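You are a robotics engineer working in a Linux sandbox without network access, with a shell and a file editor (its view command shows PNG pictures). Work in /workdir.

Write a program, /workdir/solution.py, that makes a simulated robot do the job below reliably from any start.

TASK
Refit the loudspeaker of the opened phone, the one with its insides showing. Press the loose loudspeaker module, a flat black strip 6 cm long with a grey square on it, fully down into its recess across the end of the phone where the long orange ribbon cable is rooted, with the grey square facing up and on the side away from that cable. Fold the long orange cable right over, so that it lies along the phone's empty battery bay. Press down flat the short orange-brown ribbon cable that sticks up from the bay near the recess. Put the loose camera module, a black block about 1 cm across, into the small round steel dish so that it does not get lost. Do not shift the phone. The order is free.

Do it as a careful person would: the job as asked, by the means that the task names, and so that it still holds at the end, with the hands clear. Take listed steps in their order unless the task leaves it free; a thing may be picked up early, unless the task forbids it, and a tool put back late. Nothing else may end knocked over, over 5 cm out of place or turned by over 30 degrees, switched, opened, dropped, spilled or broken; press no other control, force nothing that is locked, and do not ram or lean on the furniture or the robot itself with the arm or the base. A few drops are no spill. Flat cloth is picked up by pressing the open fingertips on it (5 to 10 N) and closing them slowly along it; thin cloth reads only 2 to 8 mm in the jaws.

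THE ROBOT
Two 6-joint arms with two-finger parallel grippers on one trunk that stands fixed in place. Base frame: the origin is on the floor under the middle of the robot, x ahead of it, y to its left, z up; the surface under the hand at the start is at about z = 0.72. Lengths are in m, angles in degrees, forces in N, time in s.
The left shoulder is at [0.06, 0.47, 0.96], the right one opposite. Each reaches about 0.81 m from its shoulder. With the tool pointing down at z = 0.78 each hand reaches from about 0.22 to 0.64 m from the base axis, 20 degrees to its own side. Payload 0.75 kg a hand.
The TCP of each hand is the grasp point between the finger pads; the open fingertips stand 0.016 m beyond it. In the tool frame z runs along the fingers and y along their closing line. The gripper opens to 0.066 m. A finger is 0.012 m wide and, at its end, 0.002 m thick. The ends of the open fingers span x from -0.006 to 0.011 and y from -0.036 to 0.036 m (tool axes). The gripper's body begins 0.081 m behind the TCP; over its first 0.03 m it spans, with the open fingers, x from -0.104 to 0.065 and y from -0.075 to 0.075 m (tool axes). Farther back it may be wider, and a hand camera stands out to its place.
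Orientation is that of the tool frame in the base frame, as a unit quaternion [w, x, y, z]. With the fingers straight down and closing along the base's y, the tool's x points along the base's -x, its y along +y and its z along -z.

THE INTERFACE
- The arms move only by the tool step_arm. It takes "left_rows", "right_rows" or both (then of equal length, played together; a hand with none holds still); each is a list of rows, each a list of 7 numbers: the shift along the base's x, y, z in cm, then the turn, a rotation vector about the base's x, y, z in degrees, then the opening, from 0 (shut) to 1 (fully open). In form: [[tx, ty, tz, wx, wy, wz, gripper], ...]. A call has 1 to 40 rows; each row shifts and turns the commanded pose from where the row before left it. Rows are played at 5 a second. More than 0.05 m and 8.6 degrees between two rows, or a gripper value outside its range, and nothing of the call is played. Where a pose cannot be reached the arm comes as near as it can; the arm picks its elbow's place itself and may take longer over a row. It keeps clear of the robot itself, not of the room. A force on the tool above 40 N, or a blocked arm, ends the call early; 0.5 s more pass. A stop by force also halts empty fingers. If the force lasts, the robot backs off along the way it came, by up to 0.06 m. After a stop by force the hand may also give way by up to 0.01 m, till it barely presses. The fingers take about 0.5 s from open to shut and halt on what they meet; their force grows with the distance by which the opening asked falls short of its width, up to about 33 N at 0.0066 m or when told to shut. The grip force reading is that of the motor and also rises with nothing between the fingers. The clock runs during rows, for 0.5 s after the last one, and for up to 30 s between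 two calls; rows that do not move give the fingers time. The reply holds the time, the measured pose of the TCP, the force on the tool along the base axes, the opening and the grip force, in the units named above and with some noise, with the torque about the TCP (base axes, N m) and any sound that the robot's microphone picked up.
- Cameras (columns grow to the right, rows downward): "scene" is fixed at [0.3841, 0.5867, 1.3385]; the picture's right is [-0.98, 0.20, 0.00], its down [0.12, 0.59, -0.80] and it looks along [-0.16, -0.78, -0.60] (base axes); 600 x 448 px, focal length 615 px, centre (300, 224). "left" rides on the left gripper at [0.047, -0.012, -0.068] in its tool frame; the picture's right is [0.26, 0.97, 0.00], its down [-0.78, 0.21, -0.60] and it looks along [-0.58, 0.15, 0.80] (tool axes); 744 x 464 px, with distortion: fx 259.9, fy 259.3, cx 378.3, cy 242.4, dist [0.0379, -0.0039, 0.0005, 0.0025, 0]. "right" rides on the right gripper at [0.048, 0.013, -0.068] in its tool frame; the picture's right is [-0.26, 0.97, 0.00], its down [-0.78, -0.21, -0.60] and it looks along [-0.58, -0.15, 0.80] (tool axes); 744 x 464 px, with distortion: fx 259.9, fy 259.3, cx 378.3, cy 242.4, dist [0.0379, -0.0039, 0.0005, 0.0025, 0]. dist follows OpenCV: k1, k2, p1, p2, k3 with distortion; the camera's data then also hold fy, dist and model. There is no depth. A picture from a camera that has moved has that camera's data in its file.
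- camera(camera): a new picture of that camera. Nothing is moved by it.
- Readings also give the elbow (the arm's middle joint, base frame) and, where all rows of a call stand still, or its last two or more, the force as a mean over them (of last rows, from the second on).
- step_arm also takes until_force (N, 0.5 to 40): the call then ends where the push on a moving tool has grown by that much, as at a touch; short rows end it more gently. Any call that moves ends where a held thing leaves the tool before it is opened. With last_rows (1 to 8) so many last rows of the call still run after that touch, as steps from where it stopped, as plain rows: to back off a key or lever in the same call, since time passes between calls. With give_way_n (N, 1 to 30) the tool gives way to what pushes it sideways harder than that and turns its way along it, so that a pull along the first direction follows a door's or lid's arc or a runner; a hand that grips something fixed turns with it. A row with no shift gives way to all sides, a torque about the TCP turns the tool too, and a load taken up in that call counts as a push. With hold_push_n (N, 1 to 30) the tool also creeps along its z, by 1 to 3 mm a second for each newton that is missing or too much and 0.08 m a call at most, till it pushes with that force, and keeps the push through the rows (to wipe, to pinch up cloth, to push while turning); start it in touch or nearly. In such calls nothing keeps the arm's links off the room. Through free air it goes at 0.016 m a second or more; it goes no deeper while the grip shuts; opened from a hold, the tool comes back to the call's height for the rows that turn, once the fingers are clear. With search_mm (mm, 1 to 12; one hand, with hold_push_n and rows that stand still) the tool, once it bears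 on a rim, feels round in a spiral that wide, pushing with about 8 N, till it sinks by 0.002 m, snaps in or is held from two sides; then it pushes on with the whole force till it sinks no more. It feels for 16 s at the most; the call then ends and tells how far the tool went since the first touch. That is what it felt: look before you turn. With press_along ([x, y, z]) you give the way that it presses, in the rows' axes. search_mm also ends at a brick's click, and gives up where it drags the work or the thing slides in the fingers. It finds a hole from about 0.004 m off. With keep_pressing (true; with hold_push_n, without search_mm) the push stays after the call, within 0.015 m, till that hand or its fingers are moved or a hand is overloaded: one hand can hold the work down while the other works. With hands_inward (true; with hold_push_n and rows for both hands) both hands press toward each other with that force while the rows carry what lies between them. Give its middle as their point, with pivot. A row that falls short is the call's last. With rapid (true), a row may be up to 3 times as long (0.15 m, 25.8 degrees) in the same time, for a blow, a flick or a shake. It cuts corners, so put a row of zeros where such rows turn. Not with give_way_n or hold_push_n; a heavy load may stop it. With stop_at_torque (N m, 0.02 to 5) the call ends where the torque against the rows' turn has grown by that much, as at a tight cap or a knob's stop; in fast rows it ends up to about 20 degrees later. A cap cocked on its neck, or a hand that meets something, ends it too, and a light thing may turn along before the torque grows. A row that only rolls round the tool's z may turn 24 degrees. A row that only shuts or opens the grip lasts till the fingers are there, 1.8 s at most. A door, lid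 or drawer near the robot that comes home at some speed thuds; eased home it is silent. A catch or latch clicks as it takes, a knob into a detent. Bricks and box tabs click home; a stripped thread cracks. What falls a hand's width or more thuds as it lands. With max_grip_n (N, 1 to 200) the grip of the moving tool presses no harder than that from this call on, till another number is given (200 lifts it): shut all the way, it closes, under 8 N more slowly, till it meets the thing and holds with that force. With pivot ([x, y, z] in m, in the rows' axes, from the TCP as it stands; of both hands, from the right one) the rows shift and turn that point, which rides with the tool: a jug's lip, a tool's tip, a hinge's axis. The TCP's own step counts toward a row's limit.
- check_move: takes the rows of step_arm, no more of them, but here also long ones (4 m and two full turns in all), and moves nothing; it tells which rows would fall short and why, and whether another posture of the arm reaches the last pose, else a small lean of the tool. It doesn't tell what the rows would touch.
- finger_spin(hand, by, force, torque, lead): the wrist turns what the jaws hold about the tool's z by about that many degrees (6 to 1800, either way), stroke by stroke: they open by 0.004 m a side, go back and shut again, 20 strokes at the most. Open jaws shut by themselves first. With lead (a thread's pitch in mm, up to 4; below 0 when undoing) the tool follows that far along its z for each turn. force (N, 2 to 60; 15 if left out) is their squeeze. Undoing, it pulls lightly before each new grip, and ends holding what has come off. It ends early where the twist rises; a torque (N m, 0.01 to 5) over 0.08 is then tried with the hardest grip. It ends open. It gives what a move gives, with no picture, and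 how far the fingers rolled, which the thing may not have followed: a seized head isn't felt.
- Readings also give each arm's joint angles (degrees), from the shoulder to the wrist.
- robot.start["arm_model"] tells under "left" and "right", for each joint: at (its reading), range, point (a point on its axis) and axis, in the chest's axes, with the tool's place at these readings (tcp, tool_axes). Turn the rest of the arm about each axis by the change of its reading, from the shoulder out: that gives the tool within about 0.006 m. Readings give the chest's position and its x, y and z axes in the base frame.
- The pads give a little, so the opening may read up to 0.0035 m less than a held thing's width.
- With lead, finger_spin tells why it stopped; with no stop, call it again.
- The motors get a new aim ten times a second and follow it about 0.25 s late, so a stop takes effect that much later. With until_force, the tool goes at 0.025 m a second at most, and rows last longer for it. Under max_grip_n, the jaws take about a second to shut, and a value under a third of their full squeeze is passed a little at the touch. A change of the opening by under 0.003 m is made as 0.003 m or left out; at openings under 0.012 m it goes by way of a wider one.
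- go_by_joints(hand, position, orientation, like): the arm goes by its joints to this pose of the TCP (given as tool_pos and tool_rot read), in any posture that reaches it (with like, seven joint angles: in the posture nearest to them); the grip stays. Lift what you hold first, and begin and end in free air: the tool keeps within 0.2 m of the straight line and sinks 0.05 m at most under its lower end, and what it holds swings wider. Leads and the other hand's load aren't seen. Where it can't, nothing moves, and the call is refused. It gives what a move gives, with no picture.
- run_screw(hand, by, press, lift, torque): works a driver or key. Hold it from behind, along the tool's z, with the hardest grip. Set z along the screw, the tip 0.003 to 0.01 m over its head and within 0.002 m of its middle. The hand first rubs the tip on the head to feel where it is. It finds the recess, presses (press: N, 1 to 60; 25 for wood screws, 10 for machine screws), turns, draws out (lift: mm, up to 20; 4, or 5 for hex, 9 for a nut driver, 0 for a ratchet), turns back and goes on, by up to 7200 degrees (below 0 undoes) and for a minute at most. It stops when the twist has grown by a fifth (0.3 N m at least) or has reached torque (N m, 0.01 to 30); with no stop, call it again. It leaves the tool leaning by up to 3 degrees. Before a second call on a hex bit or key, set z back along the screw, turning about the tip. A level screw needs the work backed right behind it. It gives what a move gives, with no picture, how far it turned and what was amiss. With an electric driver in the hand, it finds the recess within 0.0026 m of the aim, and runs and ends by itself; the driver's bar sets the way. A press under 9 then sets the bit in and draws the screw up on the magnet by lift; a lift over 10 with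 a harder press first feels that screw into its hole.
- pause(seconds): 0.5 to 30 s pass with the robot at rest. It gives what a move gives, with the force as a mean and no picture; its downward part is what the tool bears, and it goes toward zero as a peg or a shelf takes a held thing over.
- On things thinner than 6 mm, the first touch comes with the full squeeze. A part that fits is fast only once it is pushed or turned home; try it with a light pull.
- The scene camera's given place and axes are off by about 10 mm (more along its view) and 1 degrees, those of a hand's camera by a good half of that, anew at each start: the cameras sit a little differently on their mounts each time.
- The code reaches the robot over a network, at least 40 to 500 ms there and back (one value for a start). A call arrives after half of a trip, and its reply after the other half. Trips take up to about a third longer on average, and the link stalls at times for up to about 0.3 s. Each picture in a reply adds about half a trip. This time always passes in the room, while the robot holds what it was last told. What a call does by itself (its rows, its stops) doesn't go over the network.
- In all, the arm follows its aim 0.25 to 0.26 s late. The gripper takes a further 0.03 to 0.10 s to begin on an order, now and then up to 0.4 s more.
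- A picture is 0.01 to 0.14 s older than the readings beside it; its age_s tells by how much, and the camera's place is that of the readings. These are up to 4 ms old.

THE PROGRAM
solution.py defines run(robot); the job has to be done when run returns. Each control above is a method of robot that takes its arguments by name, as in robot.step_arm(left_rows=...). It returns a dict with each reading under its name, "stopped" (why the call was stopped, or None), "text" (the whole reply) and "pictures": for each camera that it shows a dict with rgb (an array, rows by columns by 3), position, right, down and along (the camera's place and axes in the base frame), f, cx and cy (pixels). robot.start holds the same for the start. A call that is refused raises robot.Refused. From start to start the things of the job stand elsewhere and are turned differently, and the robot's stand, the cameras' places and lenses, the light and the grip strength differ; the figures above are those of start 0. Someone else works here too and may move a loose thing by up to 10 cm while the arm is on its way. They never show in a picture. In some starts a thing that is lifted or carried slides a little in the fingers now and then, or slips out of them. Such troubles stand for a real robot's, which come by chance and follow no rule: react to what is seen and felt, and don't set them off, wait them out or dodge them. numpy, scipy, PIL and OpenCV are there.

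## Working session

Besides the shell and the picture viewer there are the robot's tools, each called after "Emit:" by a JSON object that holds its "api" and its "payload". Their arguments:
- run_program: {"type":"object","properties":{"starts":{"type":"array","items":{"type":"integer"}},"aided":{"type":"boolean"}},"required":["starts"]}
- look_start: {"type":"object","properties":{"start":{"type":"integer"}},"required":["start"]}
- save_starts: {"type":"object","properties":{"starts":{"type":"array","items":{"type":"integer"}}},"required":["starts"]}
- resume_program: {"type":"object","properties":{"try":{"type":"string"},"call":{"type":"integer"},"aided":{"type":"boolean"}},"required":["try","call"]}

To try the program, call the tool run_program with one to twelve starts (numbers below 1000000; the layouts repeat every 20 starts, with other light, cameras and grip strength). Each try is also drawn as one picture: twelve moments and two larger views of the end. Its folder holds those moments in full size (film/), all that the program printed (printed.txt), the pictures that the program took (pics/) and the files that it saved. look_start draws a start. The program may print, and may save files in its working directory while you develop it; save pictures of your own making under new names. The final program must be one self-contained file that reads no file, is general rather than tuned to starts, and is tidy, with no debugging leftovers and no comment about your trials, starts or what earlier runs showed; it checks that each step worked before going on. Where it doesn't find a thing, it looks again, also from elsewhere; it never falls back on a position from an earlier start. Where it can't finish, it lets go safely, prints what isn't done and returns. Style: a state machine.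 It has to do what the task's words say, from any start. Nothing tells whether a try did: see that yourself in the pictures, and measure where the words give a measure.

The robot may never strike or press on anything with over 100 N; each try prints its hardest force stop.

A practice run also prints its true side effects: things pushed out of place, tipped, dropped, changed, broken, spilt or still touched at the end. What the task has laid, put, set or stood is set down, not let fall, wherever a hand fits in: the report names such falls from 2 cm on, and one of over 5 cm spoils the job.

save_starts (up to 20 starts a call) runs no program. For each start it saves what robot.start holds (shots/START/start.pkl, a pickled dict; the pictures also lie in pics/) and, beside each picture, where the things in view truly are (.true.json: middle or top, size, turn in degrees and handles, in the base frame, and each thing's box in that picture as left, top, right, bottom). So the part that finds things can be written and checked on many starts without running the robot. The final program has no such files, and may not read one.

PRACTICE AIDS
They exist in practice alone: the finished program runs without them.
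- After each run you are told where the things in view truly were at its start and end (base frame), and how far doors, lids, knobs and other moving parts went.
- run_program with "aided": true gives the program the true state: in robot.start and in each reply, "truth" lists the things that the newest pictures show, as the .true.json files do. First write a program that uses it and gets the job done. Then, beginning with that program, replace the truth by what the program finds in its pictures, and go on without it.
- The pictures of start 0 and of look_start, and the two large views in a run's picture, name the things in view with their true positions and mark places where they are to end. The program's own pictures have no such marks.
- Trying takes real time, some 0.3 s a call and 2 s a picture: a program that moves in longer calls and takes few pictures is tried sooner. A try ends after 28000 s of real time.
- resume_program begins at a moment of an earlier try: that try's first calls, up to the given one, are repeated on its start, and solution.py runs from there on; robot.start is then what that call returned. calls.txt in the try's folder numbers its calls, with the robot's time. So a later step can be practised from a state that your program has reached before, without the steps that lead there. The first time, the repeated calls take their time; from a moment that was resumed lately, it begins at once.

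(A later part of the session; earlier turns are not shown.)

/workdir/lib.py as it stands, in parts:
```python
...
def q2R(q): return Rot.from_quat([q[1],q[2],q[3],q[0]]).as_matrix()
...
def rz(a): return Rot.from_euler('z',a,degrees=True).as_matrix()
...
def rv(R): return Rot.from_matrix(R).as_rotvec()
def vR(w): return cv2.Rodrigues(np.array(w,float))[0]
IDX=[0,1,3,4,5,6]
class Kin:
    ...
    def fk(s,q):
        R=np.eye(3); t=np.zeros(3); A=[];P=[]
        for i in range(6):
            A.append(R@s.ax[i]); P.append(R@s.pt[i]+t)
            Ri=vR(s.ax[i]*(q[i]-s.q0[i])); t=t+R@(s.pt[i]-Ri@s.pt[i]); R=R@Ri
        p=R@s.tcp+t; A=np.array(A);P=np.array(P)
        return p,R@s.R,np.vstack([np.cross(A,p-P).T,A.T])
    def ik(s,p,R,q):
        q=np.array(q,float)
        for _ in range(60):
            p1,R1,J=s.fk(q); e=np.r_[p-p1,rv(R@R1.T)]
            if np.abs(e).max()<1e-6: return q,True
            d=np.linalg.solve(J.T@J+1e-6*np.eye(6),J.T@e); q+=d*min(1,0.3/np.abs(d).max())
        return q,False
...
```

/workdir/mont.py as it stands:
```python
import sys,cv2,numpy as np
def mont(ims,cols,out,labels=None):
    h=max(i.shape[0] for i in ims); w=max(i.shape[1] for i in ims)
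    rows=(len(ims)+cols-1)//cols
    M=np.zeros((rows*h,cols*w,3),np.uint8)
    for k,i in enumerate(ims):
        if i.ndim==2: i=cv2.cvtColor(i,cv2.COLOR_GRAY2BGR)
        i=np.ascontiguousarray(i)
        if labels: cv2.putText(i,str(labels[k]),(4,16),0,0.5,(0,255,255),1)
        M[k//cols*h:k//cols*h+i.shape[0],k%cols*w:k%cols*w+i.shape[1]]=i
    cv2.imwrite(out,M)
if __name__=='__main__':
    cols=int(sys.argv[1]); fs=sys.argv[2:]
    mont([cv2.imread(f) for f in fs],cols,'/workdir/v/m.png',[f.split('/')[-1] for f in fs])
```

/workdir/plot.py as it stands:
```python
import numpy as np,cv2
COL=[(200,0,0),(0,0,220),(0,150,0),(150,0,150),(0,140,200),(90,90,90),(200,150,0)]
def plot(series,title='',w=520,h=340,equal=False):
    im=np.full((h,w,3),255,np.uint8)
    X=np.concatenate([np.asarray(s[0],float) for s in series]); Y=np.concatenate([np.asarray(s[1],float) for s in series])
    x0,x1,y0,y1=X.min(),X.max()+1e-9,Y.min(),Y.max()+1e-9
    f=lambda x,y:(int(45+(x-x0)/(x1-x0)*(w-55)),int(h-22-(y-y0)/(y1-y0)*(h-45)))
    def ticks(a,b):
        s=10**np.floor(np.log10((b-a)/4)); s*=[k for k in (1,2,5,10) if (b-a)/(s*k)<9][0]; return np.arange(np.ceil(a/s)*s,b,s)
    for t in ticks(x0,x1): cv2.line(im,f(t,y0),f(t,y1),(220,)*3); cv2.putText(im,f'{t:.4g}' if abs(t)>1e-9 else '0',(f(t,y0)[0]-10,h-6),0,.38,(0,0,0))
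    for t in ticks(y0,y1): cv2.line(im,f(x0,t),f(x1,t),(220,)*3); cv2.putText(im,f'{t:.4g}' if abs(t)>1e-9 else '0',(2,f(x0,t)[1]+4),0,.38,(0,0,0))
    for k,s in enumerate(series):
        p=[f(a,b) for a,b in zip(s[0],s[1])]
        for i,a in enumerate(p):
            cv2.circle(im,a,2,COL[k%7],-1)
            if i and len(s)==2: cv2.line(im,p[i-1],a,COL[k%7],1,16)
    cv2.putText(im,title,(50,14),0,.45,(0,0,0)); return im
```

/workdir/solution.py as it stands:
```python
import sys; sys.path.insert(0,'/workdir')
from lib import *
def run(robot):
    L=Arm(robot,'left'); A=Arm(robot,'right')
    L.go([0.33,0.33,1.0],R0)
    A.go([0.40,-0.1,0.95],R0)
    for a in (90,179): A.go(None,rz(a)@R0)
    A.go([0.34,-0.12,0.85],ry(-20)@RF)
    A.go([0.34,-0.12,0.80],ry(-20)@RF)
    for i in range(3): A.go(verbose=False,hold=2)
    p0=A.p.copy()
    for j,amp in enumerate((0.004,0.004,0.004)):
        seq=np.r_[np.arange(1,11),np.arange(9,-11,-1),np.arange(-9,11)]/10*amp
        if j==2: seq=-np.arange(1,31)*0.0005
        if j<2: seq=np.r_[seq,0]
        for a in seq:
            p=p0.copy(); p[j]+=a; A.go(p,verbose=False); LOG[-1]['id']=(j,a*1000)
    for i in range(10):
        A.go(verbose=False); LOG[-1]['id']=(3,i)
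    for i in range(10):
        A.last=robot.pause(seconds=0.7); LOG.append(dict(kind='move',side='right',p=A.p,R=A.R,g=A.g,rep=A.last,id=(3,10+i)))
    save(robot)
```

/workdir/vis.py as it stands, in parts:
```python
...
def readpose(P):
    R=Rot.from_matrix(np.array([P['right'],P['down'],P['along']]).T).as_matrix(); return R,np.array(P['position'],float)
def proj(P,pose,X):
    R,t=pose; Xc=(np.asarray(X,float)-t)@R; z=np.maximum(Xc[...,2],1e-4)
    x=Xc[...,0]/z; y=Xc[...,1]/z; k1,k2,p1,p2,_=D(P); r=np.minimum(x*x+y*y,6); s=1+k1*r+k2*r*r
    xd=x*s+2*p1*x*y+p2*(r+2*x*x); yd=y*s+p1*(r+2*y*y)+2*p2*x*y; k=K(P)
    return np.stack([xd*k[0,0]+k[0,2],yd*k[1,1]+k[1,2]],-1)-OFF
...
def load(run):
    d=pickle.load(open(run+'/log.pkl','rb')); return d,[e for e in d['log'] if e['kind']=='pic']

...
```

View /workdir/v/m.png

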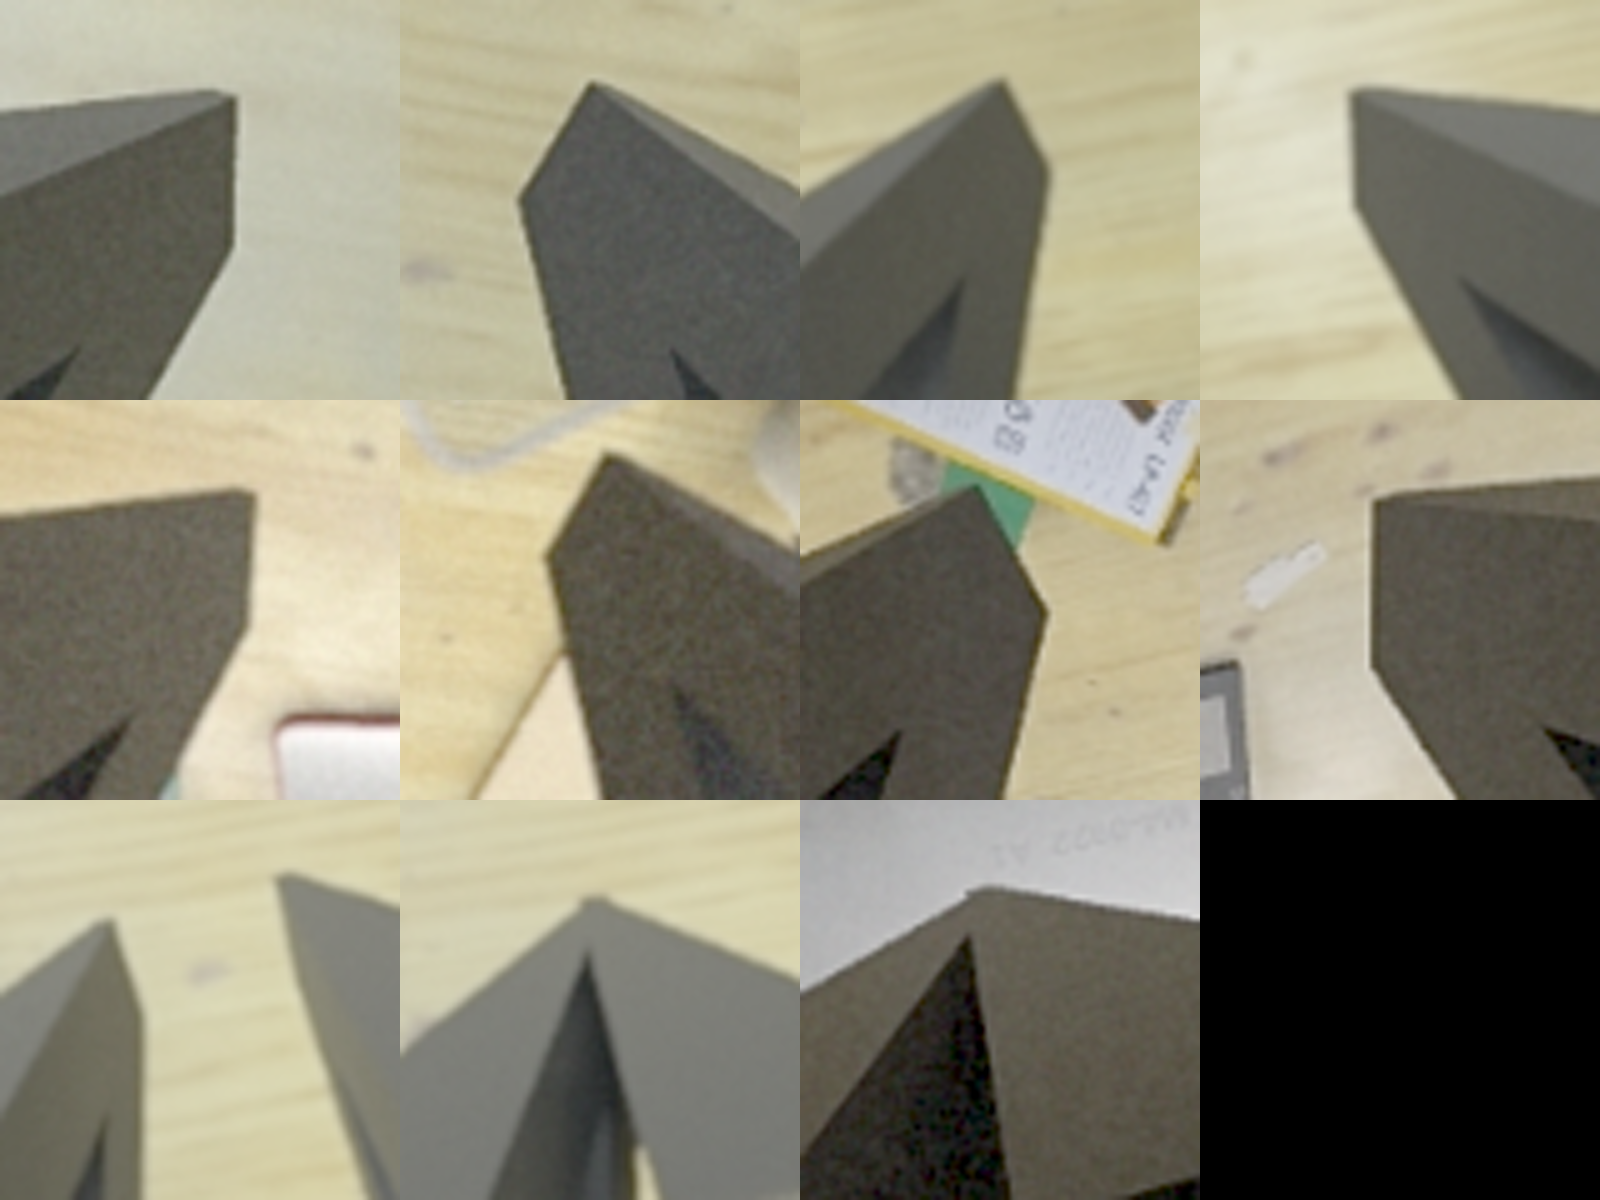

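```bash
cd /workdir; cat >> vis.py <<'E'

def sample(img,uv):
    sh=uv.shape[:-1]; u=uv.reshape(1,-1,2).astype(np.float32)
    out=[cv2.remap(img,u[:,i:i+30000],None,cv2.INTER_LINEAR,borderMode=cv2.BORDER_CONSTANT,borderValue=float('nan')) for i in range(0,u.shape[1],30000)]
    return np.concatenate(out,1).reshape(sh)
def seek(img,uv,nrm,reach,least):
    """offset along nrm of the strongest rise of img, and whether there is one"""
    s=np.arange(-reach-1.5,reach+1.51,0.5)
    prof=np.nan_to_num(sample(img,uv[:,None]+nrm[:,None]*s[None,:,None]),nan=np.nan)
    g=np.nan_to_num(prof[:,4:]-prof[:,:-4],nan=-1); s=s[2:-2]
    k=(g*(1-0.3*(s/reach)**2))[:,1:-1].argmax(1)+1; i=np.arange(len(k))
    a,b,c=g[i,k-1],g[i,k],g[i,k+1]
    off=s[k]+0.25*np.clip((a-c)/np.minimum(a-2*b+c,-1e-9),-2,2)
    return off,(b>least)&(b>=0.9*a)&(b>=0.9*c)
E
cat > fing.py <<'E'
from vis import *
from mont import mont
NOM={'left':(np.array([.0475,-.0127,-.0678]),vR(np.radians([-31.15,-23.91,72.4]))),'right':(np.array([.0475,.0127,-.0672]),vR(np.radians([-25.67,-33.35,100.71])))}
def model(m,w):
    # m: xa,xb,yin,t,ox,oy,ix,iy, dz
    xa,xb,yi,t,ox,oy,ix,iy,dz=m; P=[];T=[];In=[]
    for s in (-1,1):
        y=w/2+yi
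        A=np.array([xa,s*y,.016+dz]);B=np.array([xb,s*y,.016-dz]);C=A+[0,s*t,0]
        mid=np.array([0,s*(y+.002),0.008])
        for p,q,n,a,b in ((A,B,8,.15,.85),(C,C+np.array([ox,s*oy,-1])*.025,12,.08,1),(B,B+np.array([ix,s*iy,-1])*.025,12,.08,1)):
            for f in np.linspace(a,b,n): P.append(p+(q-p)*f);T.append((q-p)/np.linalg.norm(q-p));In.append(mid)
    return np.array(P),np.array(T),np.array(In)
def campose(side,x): return vR(x[:3])@NOM[side][1],NOM[side][0]+x[3:]
def geo(P,pose,M):
    uv=proj(P,pose,M[0]); t=proj(P,pose,M[0]+M[1]*1e-4)-uv; n=t[:,::-1]*[1,-1]; n/=np.linalg.norm(n,axis=1)[:,None]
    n*=np.sign(((uv-proj(P,pose,M[2]))*n).sum(1))[:,None]; return uv,n
def coarse(P,side,g,M):
    best=np.zeros(3); gb=np.clip(g,np.percentile(g,10),np.percentile(g,10)+0.5*(np.percentile(g,80)-np.percentile(g,10)))
    uv,n=geo(P,campose(side,np.zeros(6)),M); R=NOM[side][1]
    for span,step,d in ((np.array([.018,.018,.04]),.002,5),(np.array([.003,.003,.006]),.0007,2.5)):
        G=np.stack(np.meshgrid(*[np.arange(-s,s+1e-9,step*(2 if i==2 else 1)) for i,s in enumerate(span)]),-1).reshape(-1,3)@R.T+best
        u=proj(P,(R,NOM[side][0]),M[0][None]-G[:,None]); b=cv2.GaussianBlur(gb,(0,0),d/2)
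        sc=np.nan_to_num(sample(b,u+n*d)-sample(b,u-n*d)).mean(1); best=G[sc.argmax()]
    return np.r_[0,0,0,best]
if __name__=='__main__':
    sets=[]  # side, list of (P,gray,width)
    gray=lambda P: P['rgb'].astype(np.float32).mean(2)
    d,Ps=load('runs/003_start7')
    sets.append(('right',[(e['pic'],gray(e['pic']),e['rep']['right_gripper_width']) for e in [Ps[i] for i in (9,11,13,14,15,16)]]))
    for s in range(20):
        st=pickle.load(open(f'shots/{s}/start.pkl','rb'))
        for side in ('left','right'): sets.append((side,[(st['pictures'][side],gray(st['pictures'][side]),st[side+'_gripper_width'])]))
    m=np.array([.006,-.006,-.001,.0015,.25,.4,-.25,.05,0])
    X=[coarse(L[0][0],side,L[0][1],model(m,L[0][2])) for side,L in sets]
    for reach in (10,6,4,3,2,2):
        obs=[]
        for (side,L),x in zip(sets,X):
            o=[]
            for P,g,w in L:
                uv,n=geo(P,campose(side,x),model(m,w)); off,ok=seek(g,uv,n,reach,12); o.append((uv+n*off[:,None],n,ok))
            obs.append(o)
        def rs(k,m,x):
            side,L=sets[k]
            return np.concatenate([((proj(P,campose(side,x),model(m,w)[0])-u)*n).sum(1)*ok for (P,g,w),(u,n,ok) in zip(L,obs[k])]+[x[:3]/0.01*0.5,x[3:]/0.008*0.5])
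        for it in range(3):
            N=9+6*len(sets); H=np.zeros((N,N)); b=np.zeros(N); R=[]
            for k,x in enumerate(X):
                r=rs(k,m,x); J=np.stack([(rs(k,m+1e-6*e[:9],x+1e-6*e[9:])-r)/1e-6 for e in np.eye(15)],1); W=1/(1+(r/(reach/5))**2); W[-6:]=1
                ii=np.r_[0:9,9+6*k:15+6*k]; H[np.ix_(ii,ii)]+=(J.T*W)@J; b[ii]+=(J.T*W)@r; R.append(np.median(np.abs(r[r!=0])))
            c=np.zeros(N); c[:2]=1e5; H+=np.outer(c,c); b+=c*1e5*(m[0]+m[1]); H[np.arange(9),np.arange(9)]+=1
            dx=-np.linalg.solve(H,b); m=m+dx[:9]; X=[x+dx[9+6*k:15+6*k] for k,x in enumerate(X)]
        print(m.round(5),np.round(np.median(R),3),np.round(np.sort(R)[-6:],2))
    X=np.array(X)
    for sd in ('left','right'):
        Y=X[[s[0]==sd for s in sets]]; Yc=Y[:,3:]@NOM[sd][1]*1000
        print(sd,'rot mean',np.degrees(Y[:,:3].mean(0)).round(2),'sd',np.degrees(Y[:,:3].std(0)).round(2),'pos cam mean',Yc.mean(0).round(1),'sd',Yc.std(0).round(1),'max',np.abs(Yc).max(0).round(1))
    print('run3 right',np.degrees(X[0,:3]),X[0,3:]*1000,' from start pic',np.degrees(X[16,:3]),X[16,3:]*1000)
E
python3 fing.py
```

```text
[ 0.00496 -0.00496  0.00025  0.0025   0.23413  0.34446 -0.35408  0.09993  0.0012 ] 0.229 [0.55 0.67 0.71 0.89 0.96 1.12]
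[ 0.00489 -0.00489  0.00003  0.00216  0.21875  0.39288 -0.33663  0.08832 -0.00014] 0.122 [0.26 0.42 0.42 0.47 0.84 0.99]
[ 0.00491 -0.00491  0.       0.00212  0.20756  0.42381 -0.348    0.09384 -0.00005] 0.11 [0.2  0.3  0.37 0.59 0.62 1.22]
[ 0.00491 -0.00491 -0.00001  0.00209  0.20636  0.4262  -0.3515   0.09523 -0.00004] 0.098 [0.21 0.29 0.33 0.37 0.41 0.96]
[ 0.00491 -0.00491 -0.00002  0.00207  0.20466  0.42943 -0.35408  0.09618 -0.00003] 0.098 [0.2  0.22 0.22 0.22 0.25 0.32]
[ 0.0049  -0.0049  -0.00002  0.00208  0.20466  0.4298  -0.35408  0.09624 -0.00003] 0.099 [0.2  0.2  0.2  0.21 0.24 0.29]
left rot mean [ 0.01 -0.06  0.09] sd [0.26 0.31 0.26] pos cam mean [-2.7  3.5  3.9] sd [3.5 3.  6.6] max [ 8.4  9.4 15.8]
right rot mean [ 0.16 -0.    0.04] sd [0.36 0.37 0.44] pos cam mean [-1.2  4.1 -3.9] sd [ 3.8  4.7 10. ] max [10.4 13.7 29. ]
run3 right [-0.06956382 -0.50642785  0.12989471] [  2.39869908  -3.12913745 -10.44870645]  from start pic [-0.17266213 -0.47564249  0.036682  ] [  2.34748402  -3.4186737  -10.49471188]
```

```bash
cd /workdir
cat > em.py <<'E'
from vis import *
from fing import *
d,Ps=load('runs/003_start7')
Ps=[e for e in Ps if e['cam']!='scene' and not str(e['tag']).startswith('g')]
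poses=pickle.load(open('ba1.pkl','rb'))
m=np.array([0.0074,-0.0024,0,0.00208,0.2047,0.43,-0.354,0.096,0])
HE={}
for side,i in (('right',9),('left',16)):
    P=Ps[i]['pic']; g=P['rgb'].astype(np.float32).mean(2); M=model(m,0.066); x=coarse(P,side,g,M)
    for reach in (5,3,2):
        uv,n=geo(P,campose(side,x),M); off,ok=seek(g,uv,n,reach,12); u=uv+n*off[:,None]
        x=least_squares(lambda x:np.r_[((proj(P,campose(side,x),M[0])-u)*n).sum(1)*ok,x[:3]/0.02],x,loss='cauchy',f_scale=.5,x_scale=1e-3).x
    HE[side]=campose(side,x); print(side,np.degrees(x[:3]),x[3:]*1000)
Ks={s:Kin(d['start'],s) for s in HE}
data=[]
for e,(R,t) in zip(Ps,poses):
    s=e['side']; Rr,tr=readpose(e['pic']); Rt=Rr@NOM[s][1].T; pt=tr-Rt@NOM[s][0]
    q,_=Ks[s].ik(pt,Rt,np.radians(e['rep'][s+'_joint angles'])[IDX]); data.append((s,q,R,t))
    RT=R@HE[s][1].T; pT=t-RT@HE[s][0]; print(s,np.degrees(q).round(),((pT-pt)*1000).round(1),np.degrees(rv(RT@Rt.T)).round(2))
def res(x,mode):
    out=[]
    for s,q,R,t in data:
        y=x[4:][(s=='left')*12:][:12]; p,Rt,J=Ks[s].fk(q); 
        p,Rt,_=Ks[s].fk(q+y[:6])
        if mode: p=p+Rt@y[6:9]*0.1; Rt=Rt@vR(y[9:12])
        tc=p+Rt@HE[s][0]; Rc=Rt@HE[s][1]
        c=np.array([.4,0,.72]); G=rz(np.degrees(x[2])); t2=c+G@(t-c)*(1+x[3])+[x[0],x[1],0]
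        out.append(np.r_[(tc-t2)*1000,np.degrees(rv(Rc@(G@R).T))*2])
    return np.r_[np.concatenate(out),x[4:]/0.04*0.3]
for mode in (0,1):
    r=least_squares(res,np.zeros(28),args=(mode,)); print(r.x[:4].round(4),np.degrees(r.x[4:]).round(2)); print(r.fun[:-24].reshape(-1,6).std(0).round(2))
E
python3 em.py; cat > id3.py <<'E'
from lib import *
for run in ('runs/004_start2','runs/005_start1'):
    d=pickle.load(open(run+'/log.pkl','rb')); side='right'; k=Kin(d['start'],side); E=[];W=[]
    for e in d['log']:
        if 'id' not in e: continue
        r=e['rep']; qm=np.radians(r[side+'_joint angles'])[IDX]; qc,ok=k.ik(e['p'],e['R'],qm); qr,_=k.ik(np.array(r[side+'_tool_pos']),q2R(r[side+'_tool_rot']),qm)
        E.append(qr-qc); W.append(np.r_[r[side+'_ft_force'],r[side+'_ft_torque']]); J=k.fk(qm)[2]
    E=np.array(E);W=np.array(W); A=np.c_[E,np.ones(len(E))]
    C=np.linalg.lstsq(A,W,rcond=None)[0][:6].T
    print(C.round()); print('resid',(W-A@np.linalg.lstsq(A,W,rcond=None)[0]).std(0).round(2),W.std(0).round(2)); print((J.T@C).round()); print((J[:3].T@C[:3]).round())
E
python3 id3.py
```

```text
right [-0.01736762 -0.49485701  0.15818963] [  4.93158916  -2.99718197 -10.59176675]
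left [0.04746334 0.00133546 0.15660143] [-4.91130657  0.10283388 12.59520368]
[[  484.   245.  -933.  -106. -1009.   -65.]
 [  936.   321. -1227.   -70. -1353.  -133.]
 [  210.  -214.  -255.     8.  -120.   -12.]
 [  -34.     1.    12.     1.     6.     6.]
 [   20.    -1.   -15.     6.    -9.     2.]
 [  -13.     1.     6.    -4.     4.    -3.]]
resid [3.81 5.1  0.95 0.18 0.14 0.07] [6.04 8.06 2.61 0.19 0.15 0.07]
[[ 148.   23.  -81.   13. -100.  -27.]
 [-197.   74.  301.   12.  248.   19.]
 [-323.  -50.  503.   34.  510.   41.]
 [   3.    4.   32.   15.   27.    4.]
 [-172.  -76.  291.   25.  324.   26.]
 [   1.   -0.   -2.    4.   -1.    4.]]
[[ 161.   22.  -87.   17. -104.  -25.]
 [-236.   76.  319.    9.  258.   23.]
 [-363.  -48.  521.   32.  520.   45.]
 [   3.    4.   38.    9.   31.   -2.]
 [-214.  -74.  309.   22.  335.   29.]
 [   0.    0.   -0.   -0.   -0.   -0.]]
[[  -29.   126.  -676.   -64.  -391.  -217.]
 [  442.   173. -1101.    61.  -631.  -314.]
 [   -2.  -352.  -228.    78.   -79.    71.]
 [  -20.     7.    26.   -25.     7.    -1.]
 [    4.    -2.   -15.    10.    -6.    -1.]
 [   -9.     3.    15.   -14.     4.    -1.]]
resid [1.33 2.02 0.59 0.1  0.05 0.05] [2.99 4.95 1.86 0.19 0.09 0.1 ]
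[[ 125.    7.  -57.   25.  -36.  -13.]
 [ -42.  113.  290.  -11.  152.   33.]
 [-126.   -7.  542.    0.  307.  135.]
 [  16.    3.   51.   12.   30.   15.]
 [ -64.  -44.  212.   20.  130.   70.]
 [   2.   -0.   -6.    5.   -1.    1.]]
[[ 134.    4.  -72.   39.  -40.  -12.]
 [ -60.  120.  320.  -38.  161.   33.]
 [-145.   -0.  572.  -26.  316.  135.]
 [  15.    4.   61.    6.   33.   15.]
 [ -86.  -36.  244.  -10.  139.   69.]
 [   0.    0.   -0.    0.   -0.   -0.]]Traceback (most recent call last):
  File "/workdir/em.py", line 19, in <module>
    RT=R@HE[s][1].T; pT=t-RT@HE[s][0]; print(s,np.degrees(q).round(),((pT-pt)*1000).round(1),np.degrees(rv(RT@Rt.T)).round(2))
                                                                                                        ~~^^^^^^^^^
  File "/workdir/lib.py", line 11, in rv
    def rv(R): return Rot.from_matrix(R).as_rotvec()
                      ~~~~~~~~~~~~~~~^^^
  File "scipy/spatial/transform/_rotation.pyx", line 1128, in scipy.spatial.transform._rotation.Rotation.from_matrix
ValueError: Expected `matrix` to have shape (3, 3) or (N, 3, 3), got (3,)
```

```bash
cd /workdir; sed -i 's/RT=R@HE\[s\]\[1\].T; pT=t-RT@HE\[s\]\[0\]/RT=R@HE[s][0].T; pT=t-RT@HE[s][1]/; s/tc=p+Rt@HE\[s\]\[0\]; Rc=Rt@HE\[s\]\[1\]/tc=p+Rt@HE[s][1]; Rc=Rt@HE[s][0]/' em.py; python3 em.py; cat > id3.py <<'E'
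from lib import *
from plot import plot
from mont import mont
ims=[]
for run in ('runs/004_start2','runs/005_start1'):
    d=pickle.load(open(run+'/log.pkl','rb')); side='right'; k=Kin(d['start'],side); E=[];T=[]
    for e in d['log']:
        if 'id' not in e: continue
        r=e['rep']; qm=np.radians(r[side+'_joint angles'])[IDX]; qc,ok=k.ik(e['p'],e['R'],qm); qr,_=k.ik(np.array(r[side+'_tool_pos']),q2R(r[side+'_tool_rot']),qm)
        p,R,J=k.fk(qm); Jw=J[:3]+np.cross(J[3:].T,-0.2*R[:,2]).T
        E.append(np.degrees(qr-qc)); T.append(Jw.T@r[side+'_ft_force'])
    E=np.array(E);T=np.array(T)
    for j in range(3): ims.append(plot([(E[:,j],T[:,j],0)],f'{run} joint {j} torque vs err'))
mont(ims,3,'v/m.png')
E
python3 id3.py
```

```text
right [-0.01736762 -0.49485701  0.15818963] [  4.93158916  -2.99718197 -10.59176675]
left [0.04746334 0.00133546 0.15660143] [-4.91130657  0.10283388 12.59520368]
right [  62.   35.   75.  -25.   61. -108.] [-5.1  0.5 -4.5] [0.32 1.24 4.05]
right [  65.   47.   58.  -24.   68. -107.] [-5.  -0.7 -4.2] [0.25 1.44 4.24]
right [  67.   48.   63.  -26.   63. -102.] [-4.8 -0.7 -4. ] [0.19 1.51 4.06]
right [ 69.  49.  66. -26.  61. -99.] [-4.7 -0.8 -4.1] [0.11 1.59 3.92]
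right [  70.   62.   46.  -25.   67. -101.] [-4.2 -1.4 -3.6] [0.14 1.63 4.13]
right [ 69.  51.  70. -28.  57. -96.] [-4.9 -1.2 -3.2] [0.15 1.73 3.71]
right [ 68.  45.  80. -29.  53. -95.] [-5.  -0.9 -3.3] [0.15 1.64 3.59]
right [  63.   45.   78.  -10.   56. -111.] [-3.7  0.8 -1.8] [1.6  1.05 3.56]
right [  64.   45.   82.  -11.   52. -110.] [-3.9  0.9 -1.5] [1.57 1.02 3.44]
right [  63.   39.   75.  -10.   67. -113.] [-4.4  1.4 -3.1] [1.67 1.22 3.9 ]
right [  57.   50.   54.  -27.   64. -113.] [-5.1 -0.4 -4.1] [0.01 1.18 4.19]
right [  57.   53.   56.  -29.   59. -111.] [-5.3 -1.  -3.4] [-0.04  1.13  4.01]
left [  62.   36.   75.  -25.   62. -108.] [ 3.5 -2.9 -2.6] [ 2.81 -1.39 -3.28]
left [  65.   38.   82.  -28.   54. -100.] [ 3.6 -2.4 -2.1] [ 2.7  -1.42 -3.57]
left [ 68.  43.  80. -29.  53. -95.] [ 4.3 -2.6 -1.4] [ 2.62 -1.46 -3.66]
left [  53.   43.   67.  -23.   60. -117.] [ 1.7 -3.4 -2.5] [ 2.96 -1.15 -3.25]
left [  52.   50.   65.  -24.   54. -117.] [ 1.2 -3.5 -1.5] [ 2.93 -1.02 -3.41]
left [  51.   53.   65.  -25.   51. -115.] [ 1.2 -3.8 -0.9] [ 2.95 -1.01 -3.5 ]
left [  58.   51.   72.  -27.   51. -106.] [ 2.2 -3.1 -0.8] [ 2.79 -1.08 -3.66]
[0.0003 0.0081 0.0109 0.0139] [ 0.06 -0.11  0.05  2.09 -1.57 -5.15  0.   -0.   -0.    0.   -0.   -0.    0.08 -0.12  0.59 -2.26  0.56 -2.16  0.    0.    0.    0.    0.    0.  ]
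[0.15 0.21 0.24 0.06 0.08 0.05]
[0.0004 0.0079 0.0127 0.0138] [ 0.08 -0.08  0.09  2.29 -1.61 -2.65  0.61  0.26 -0.16 -0.02  0.17 -2.65 -0.27 -0.34  0.85 -1.55  0.03 -1.39 -0.43  0.45 -0.23  0.58  0.43  1.39]
[0.13 0.18 0.16 0.05 0.11 0.05]
```

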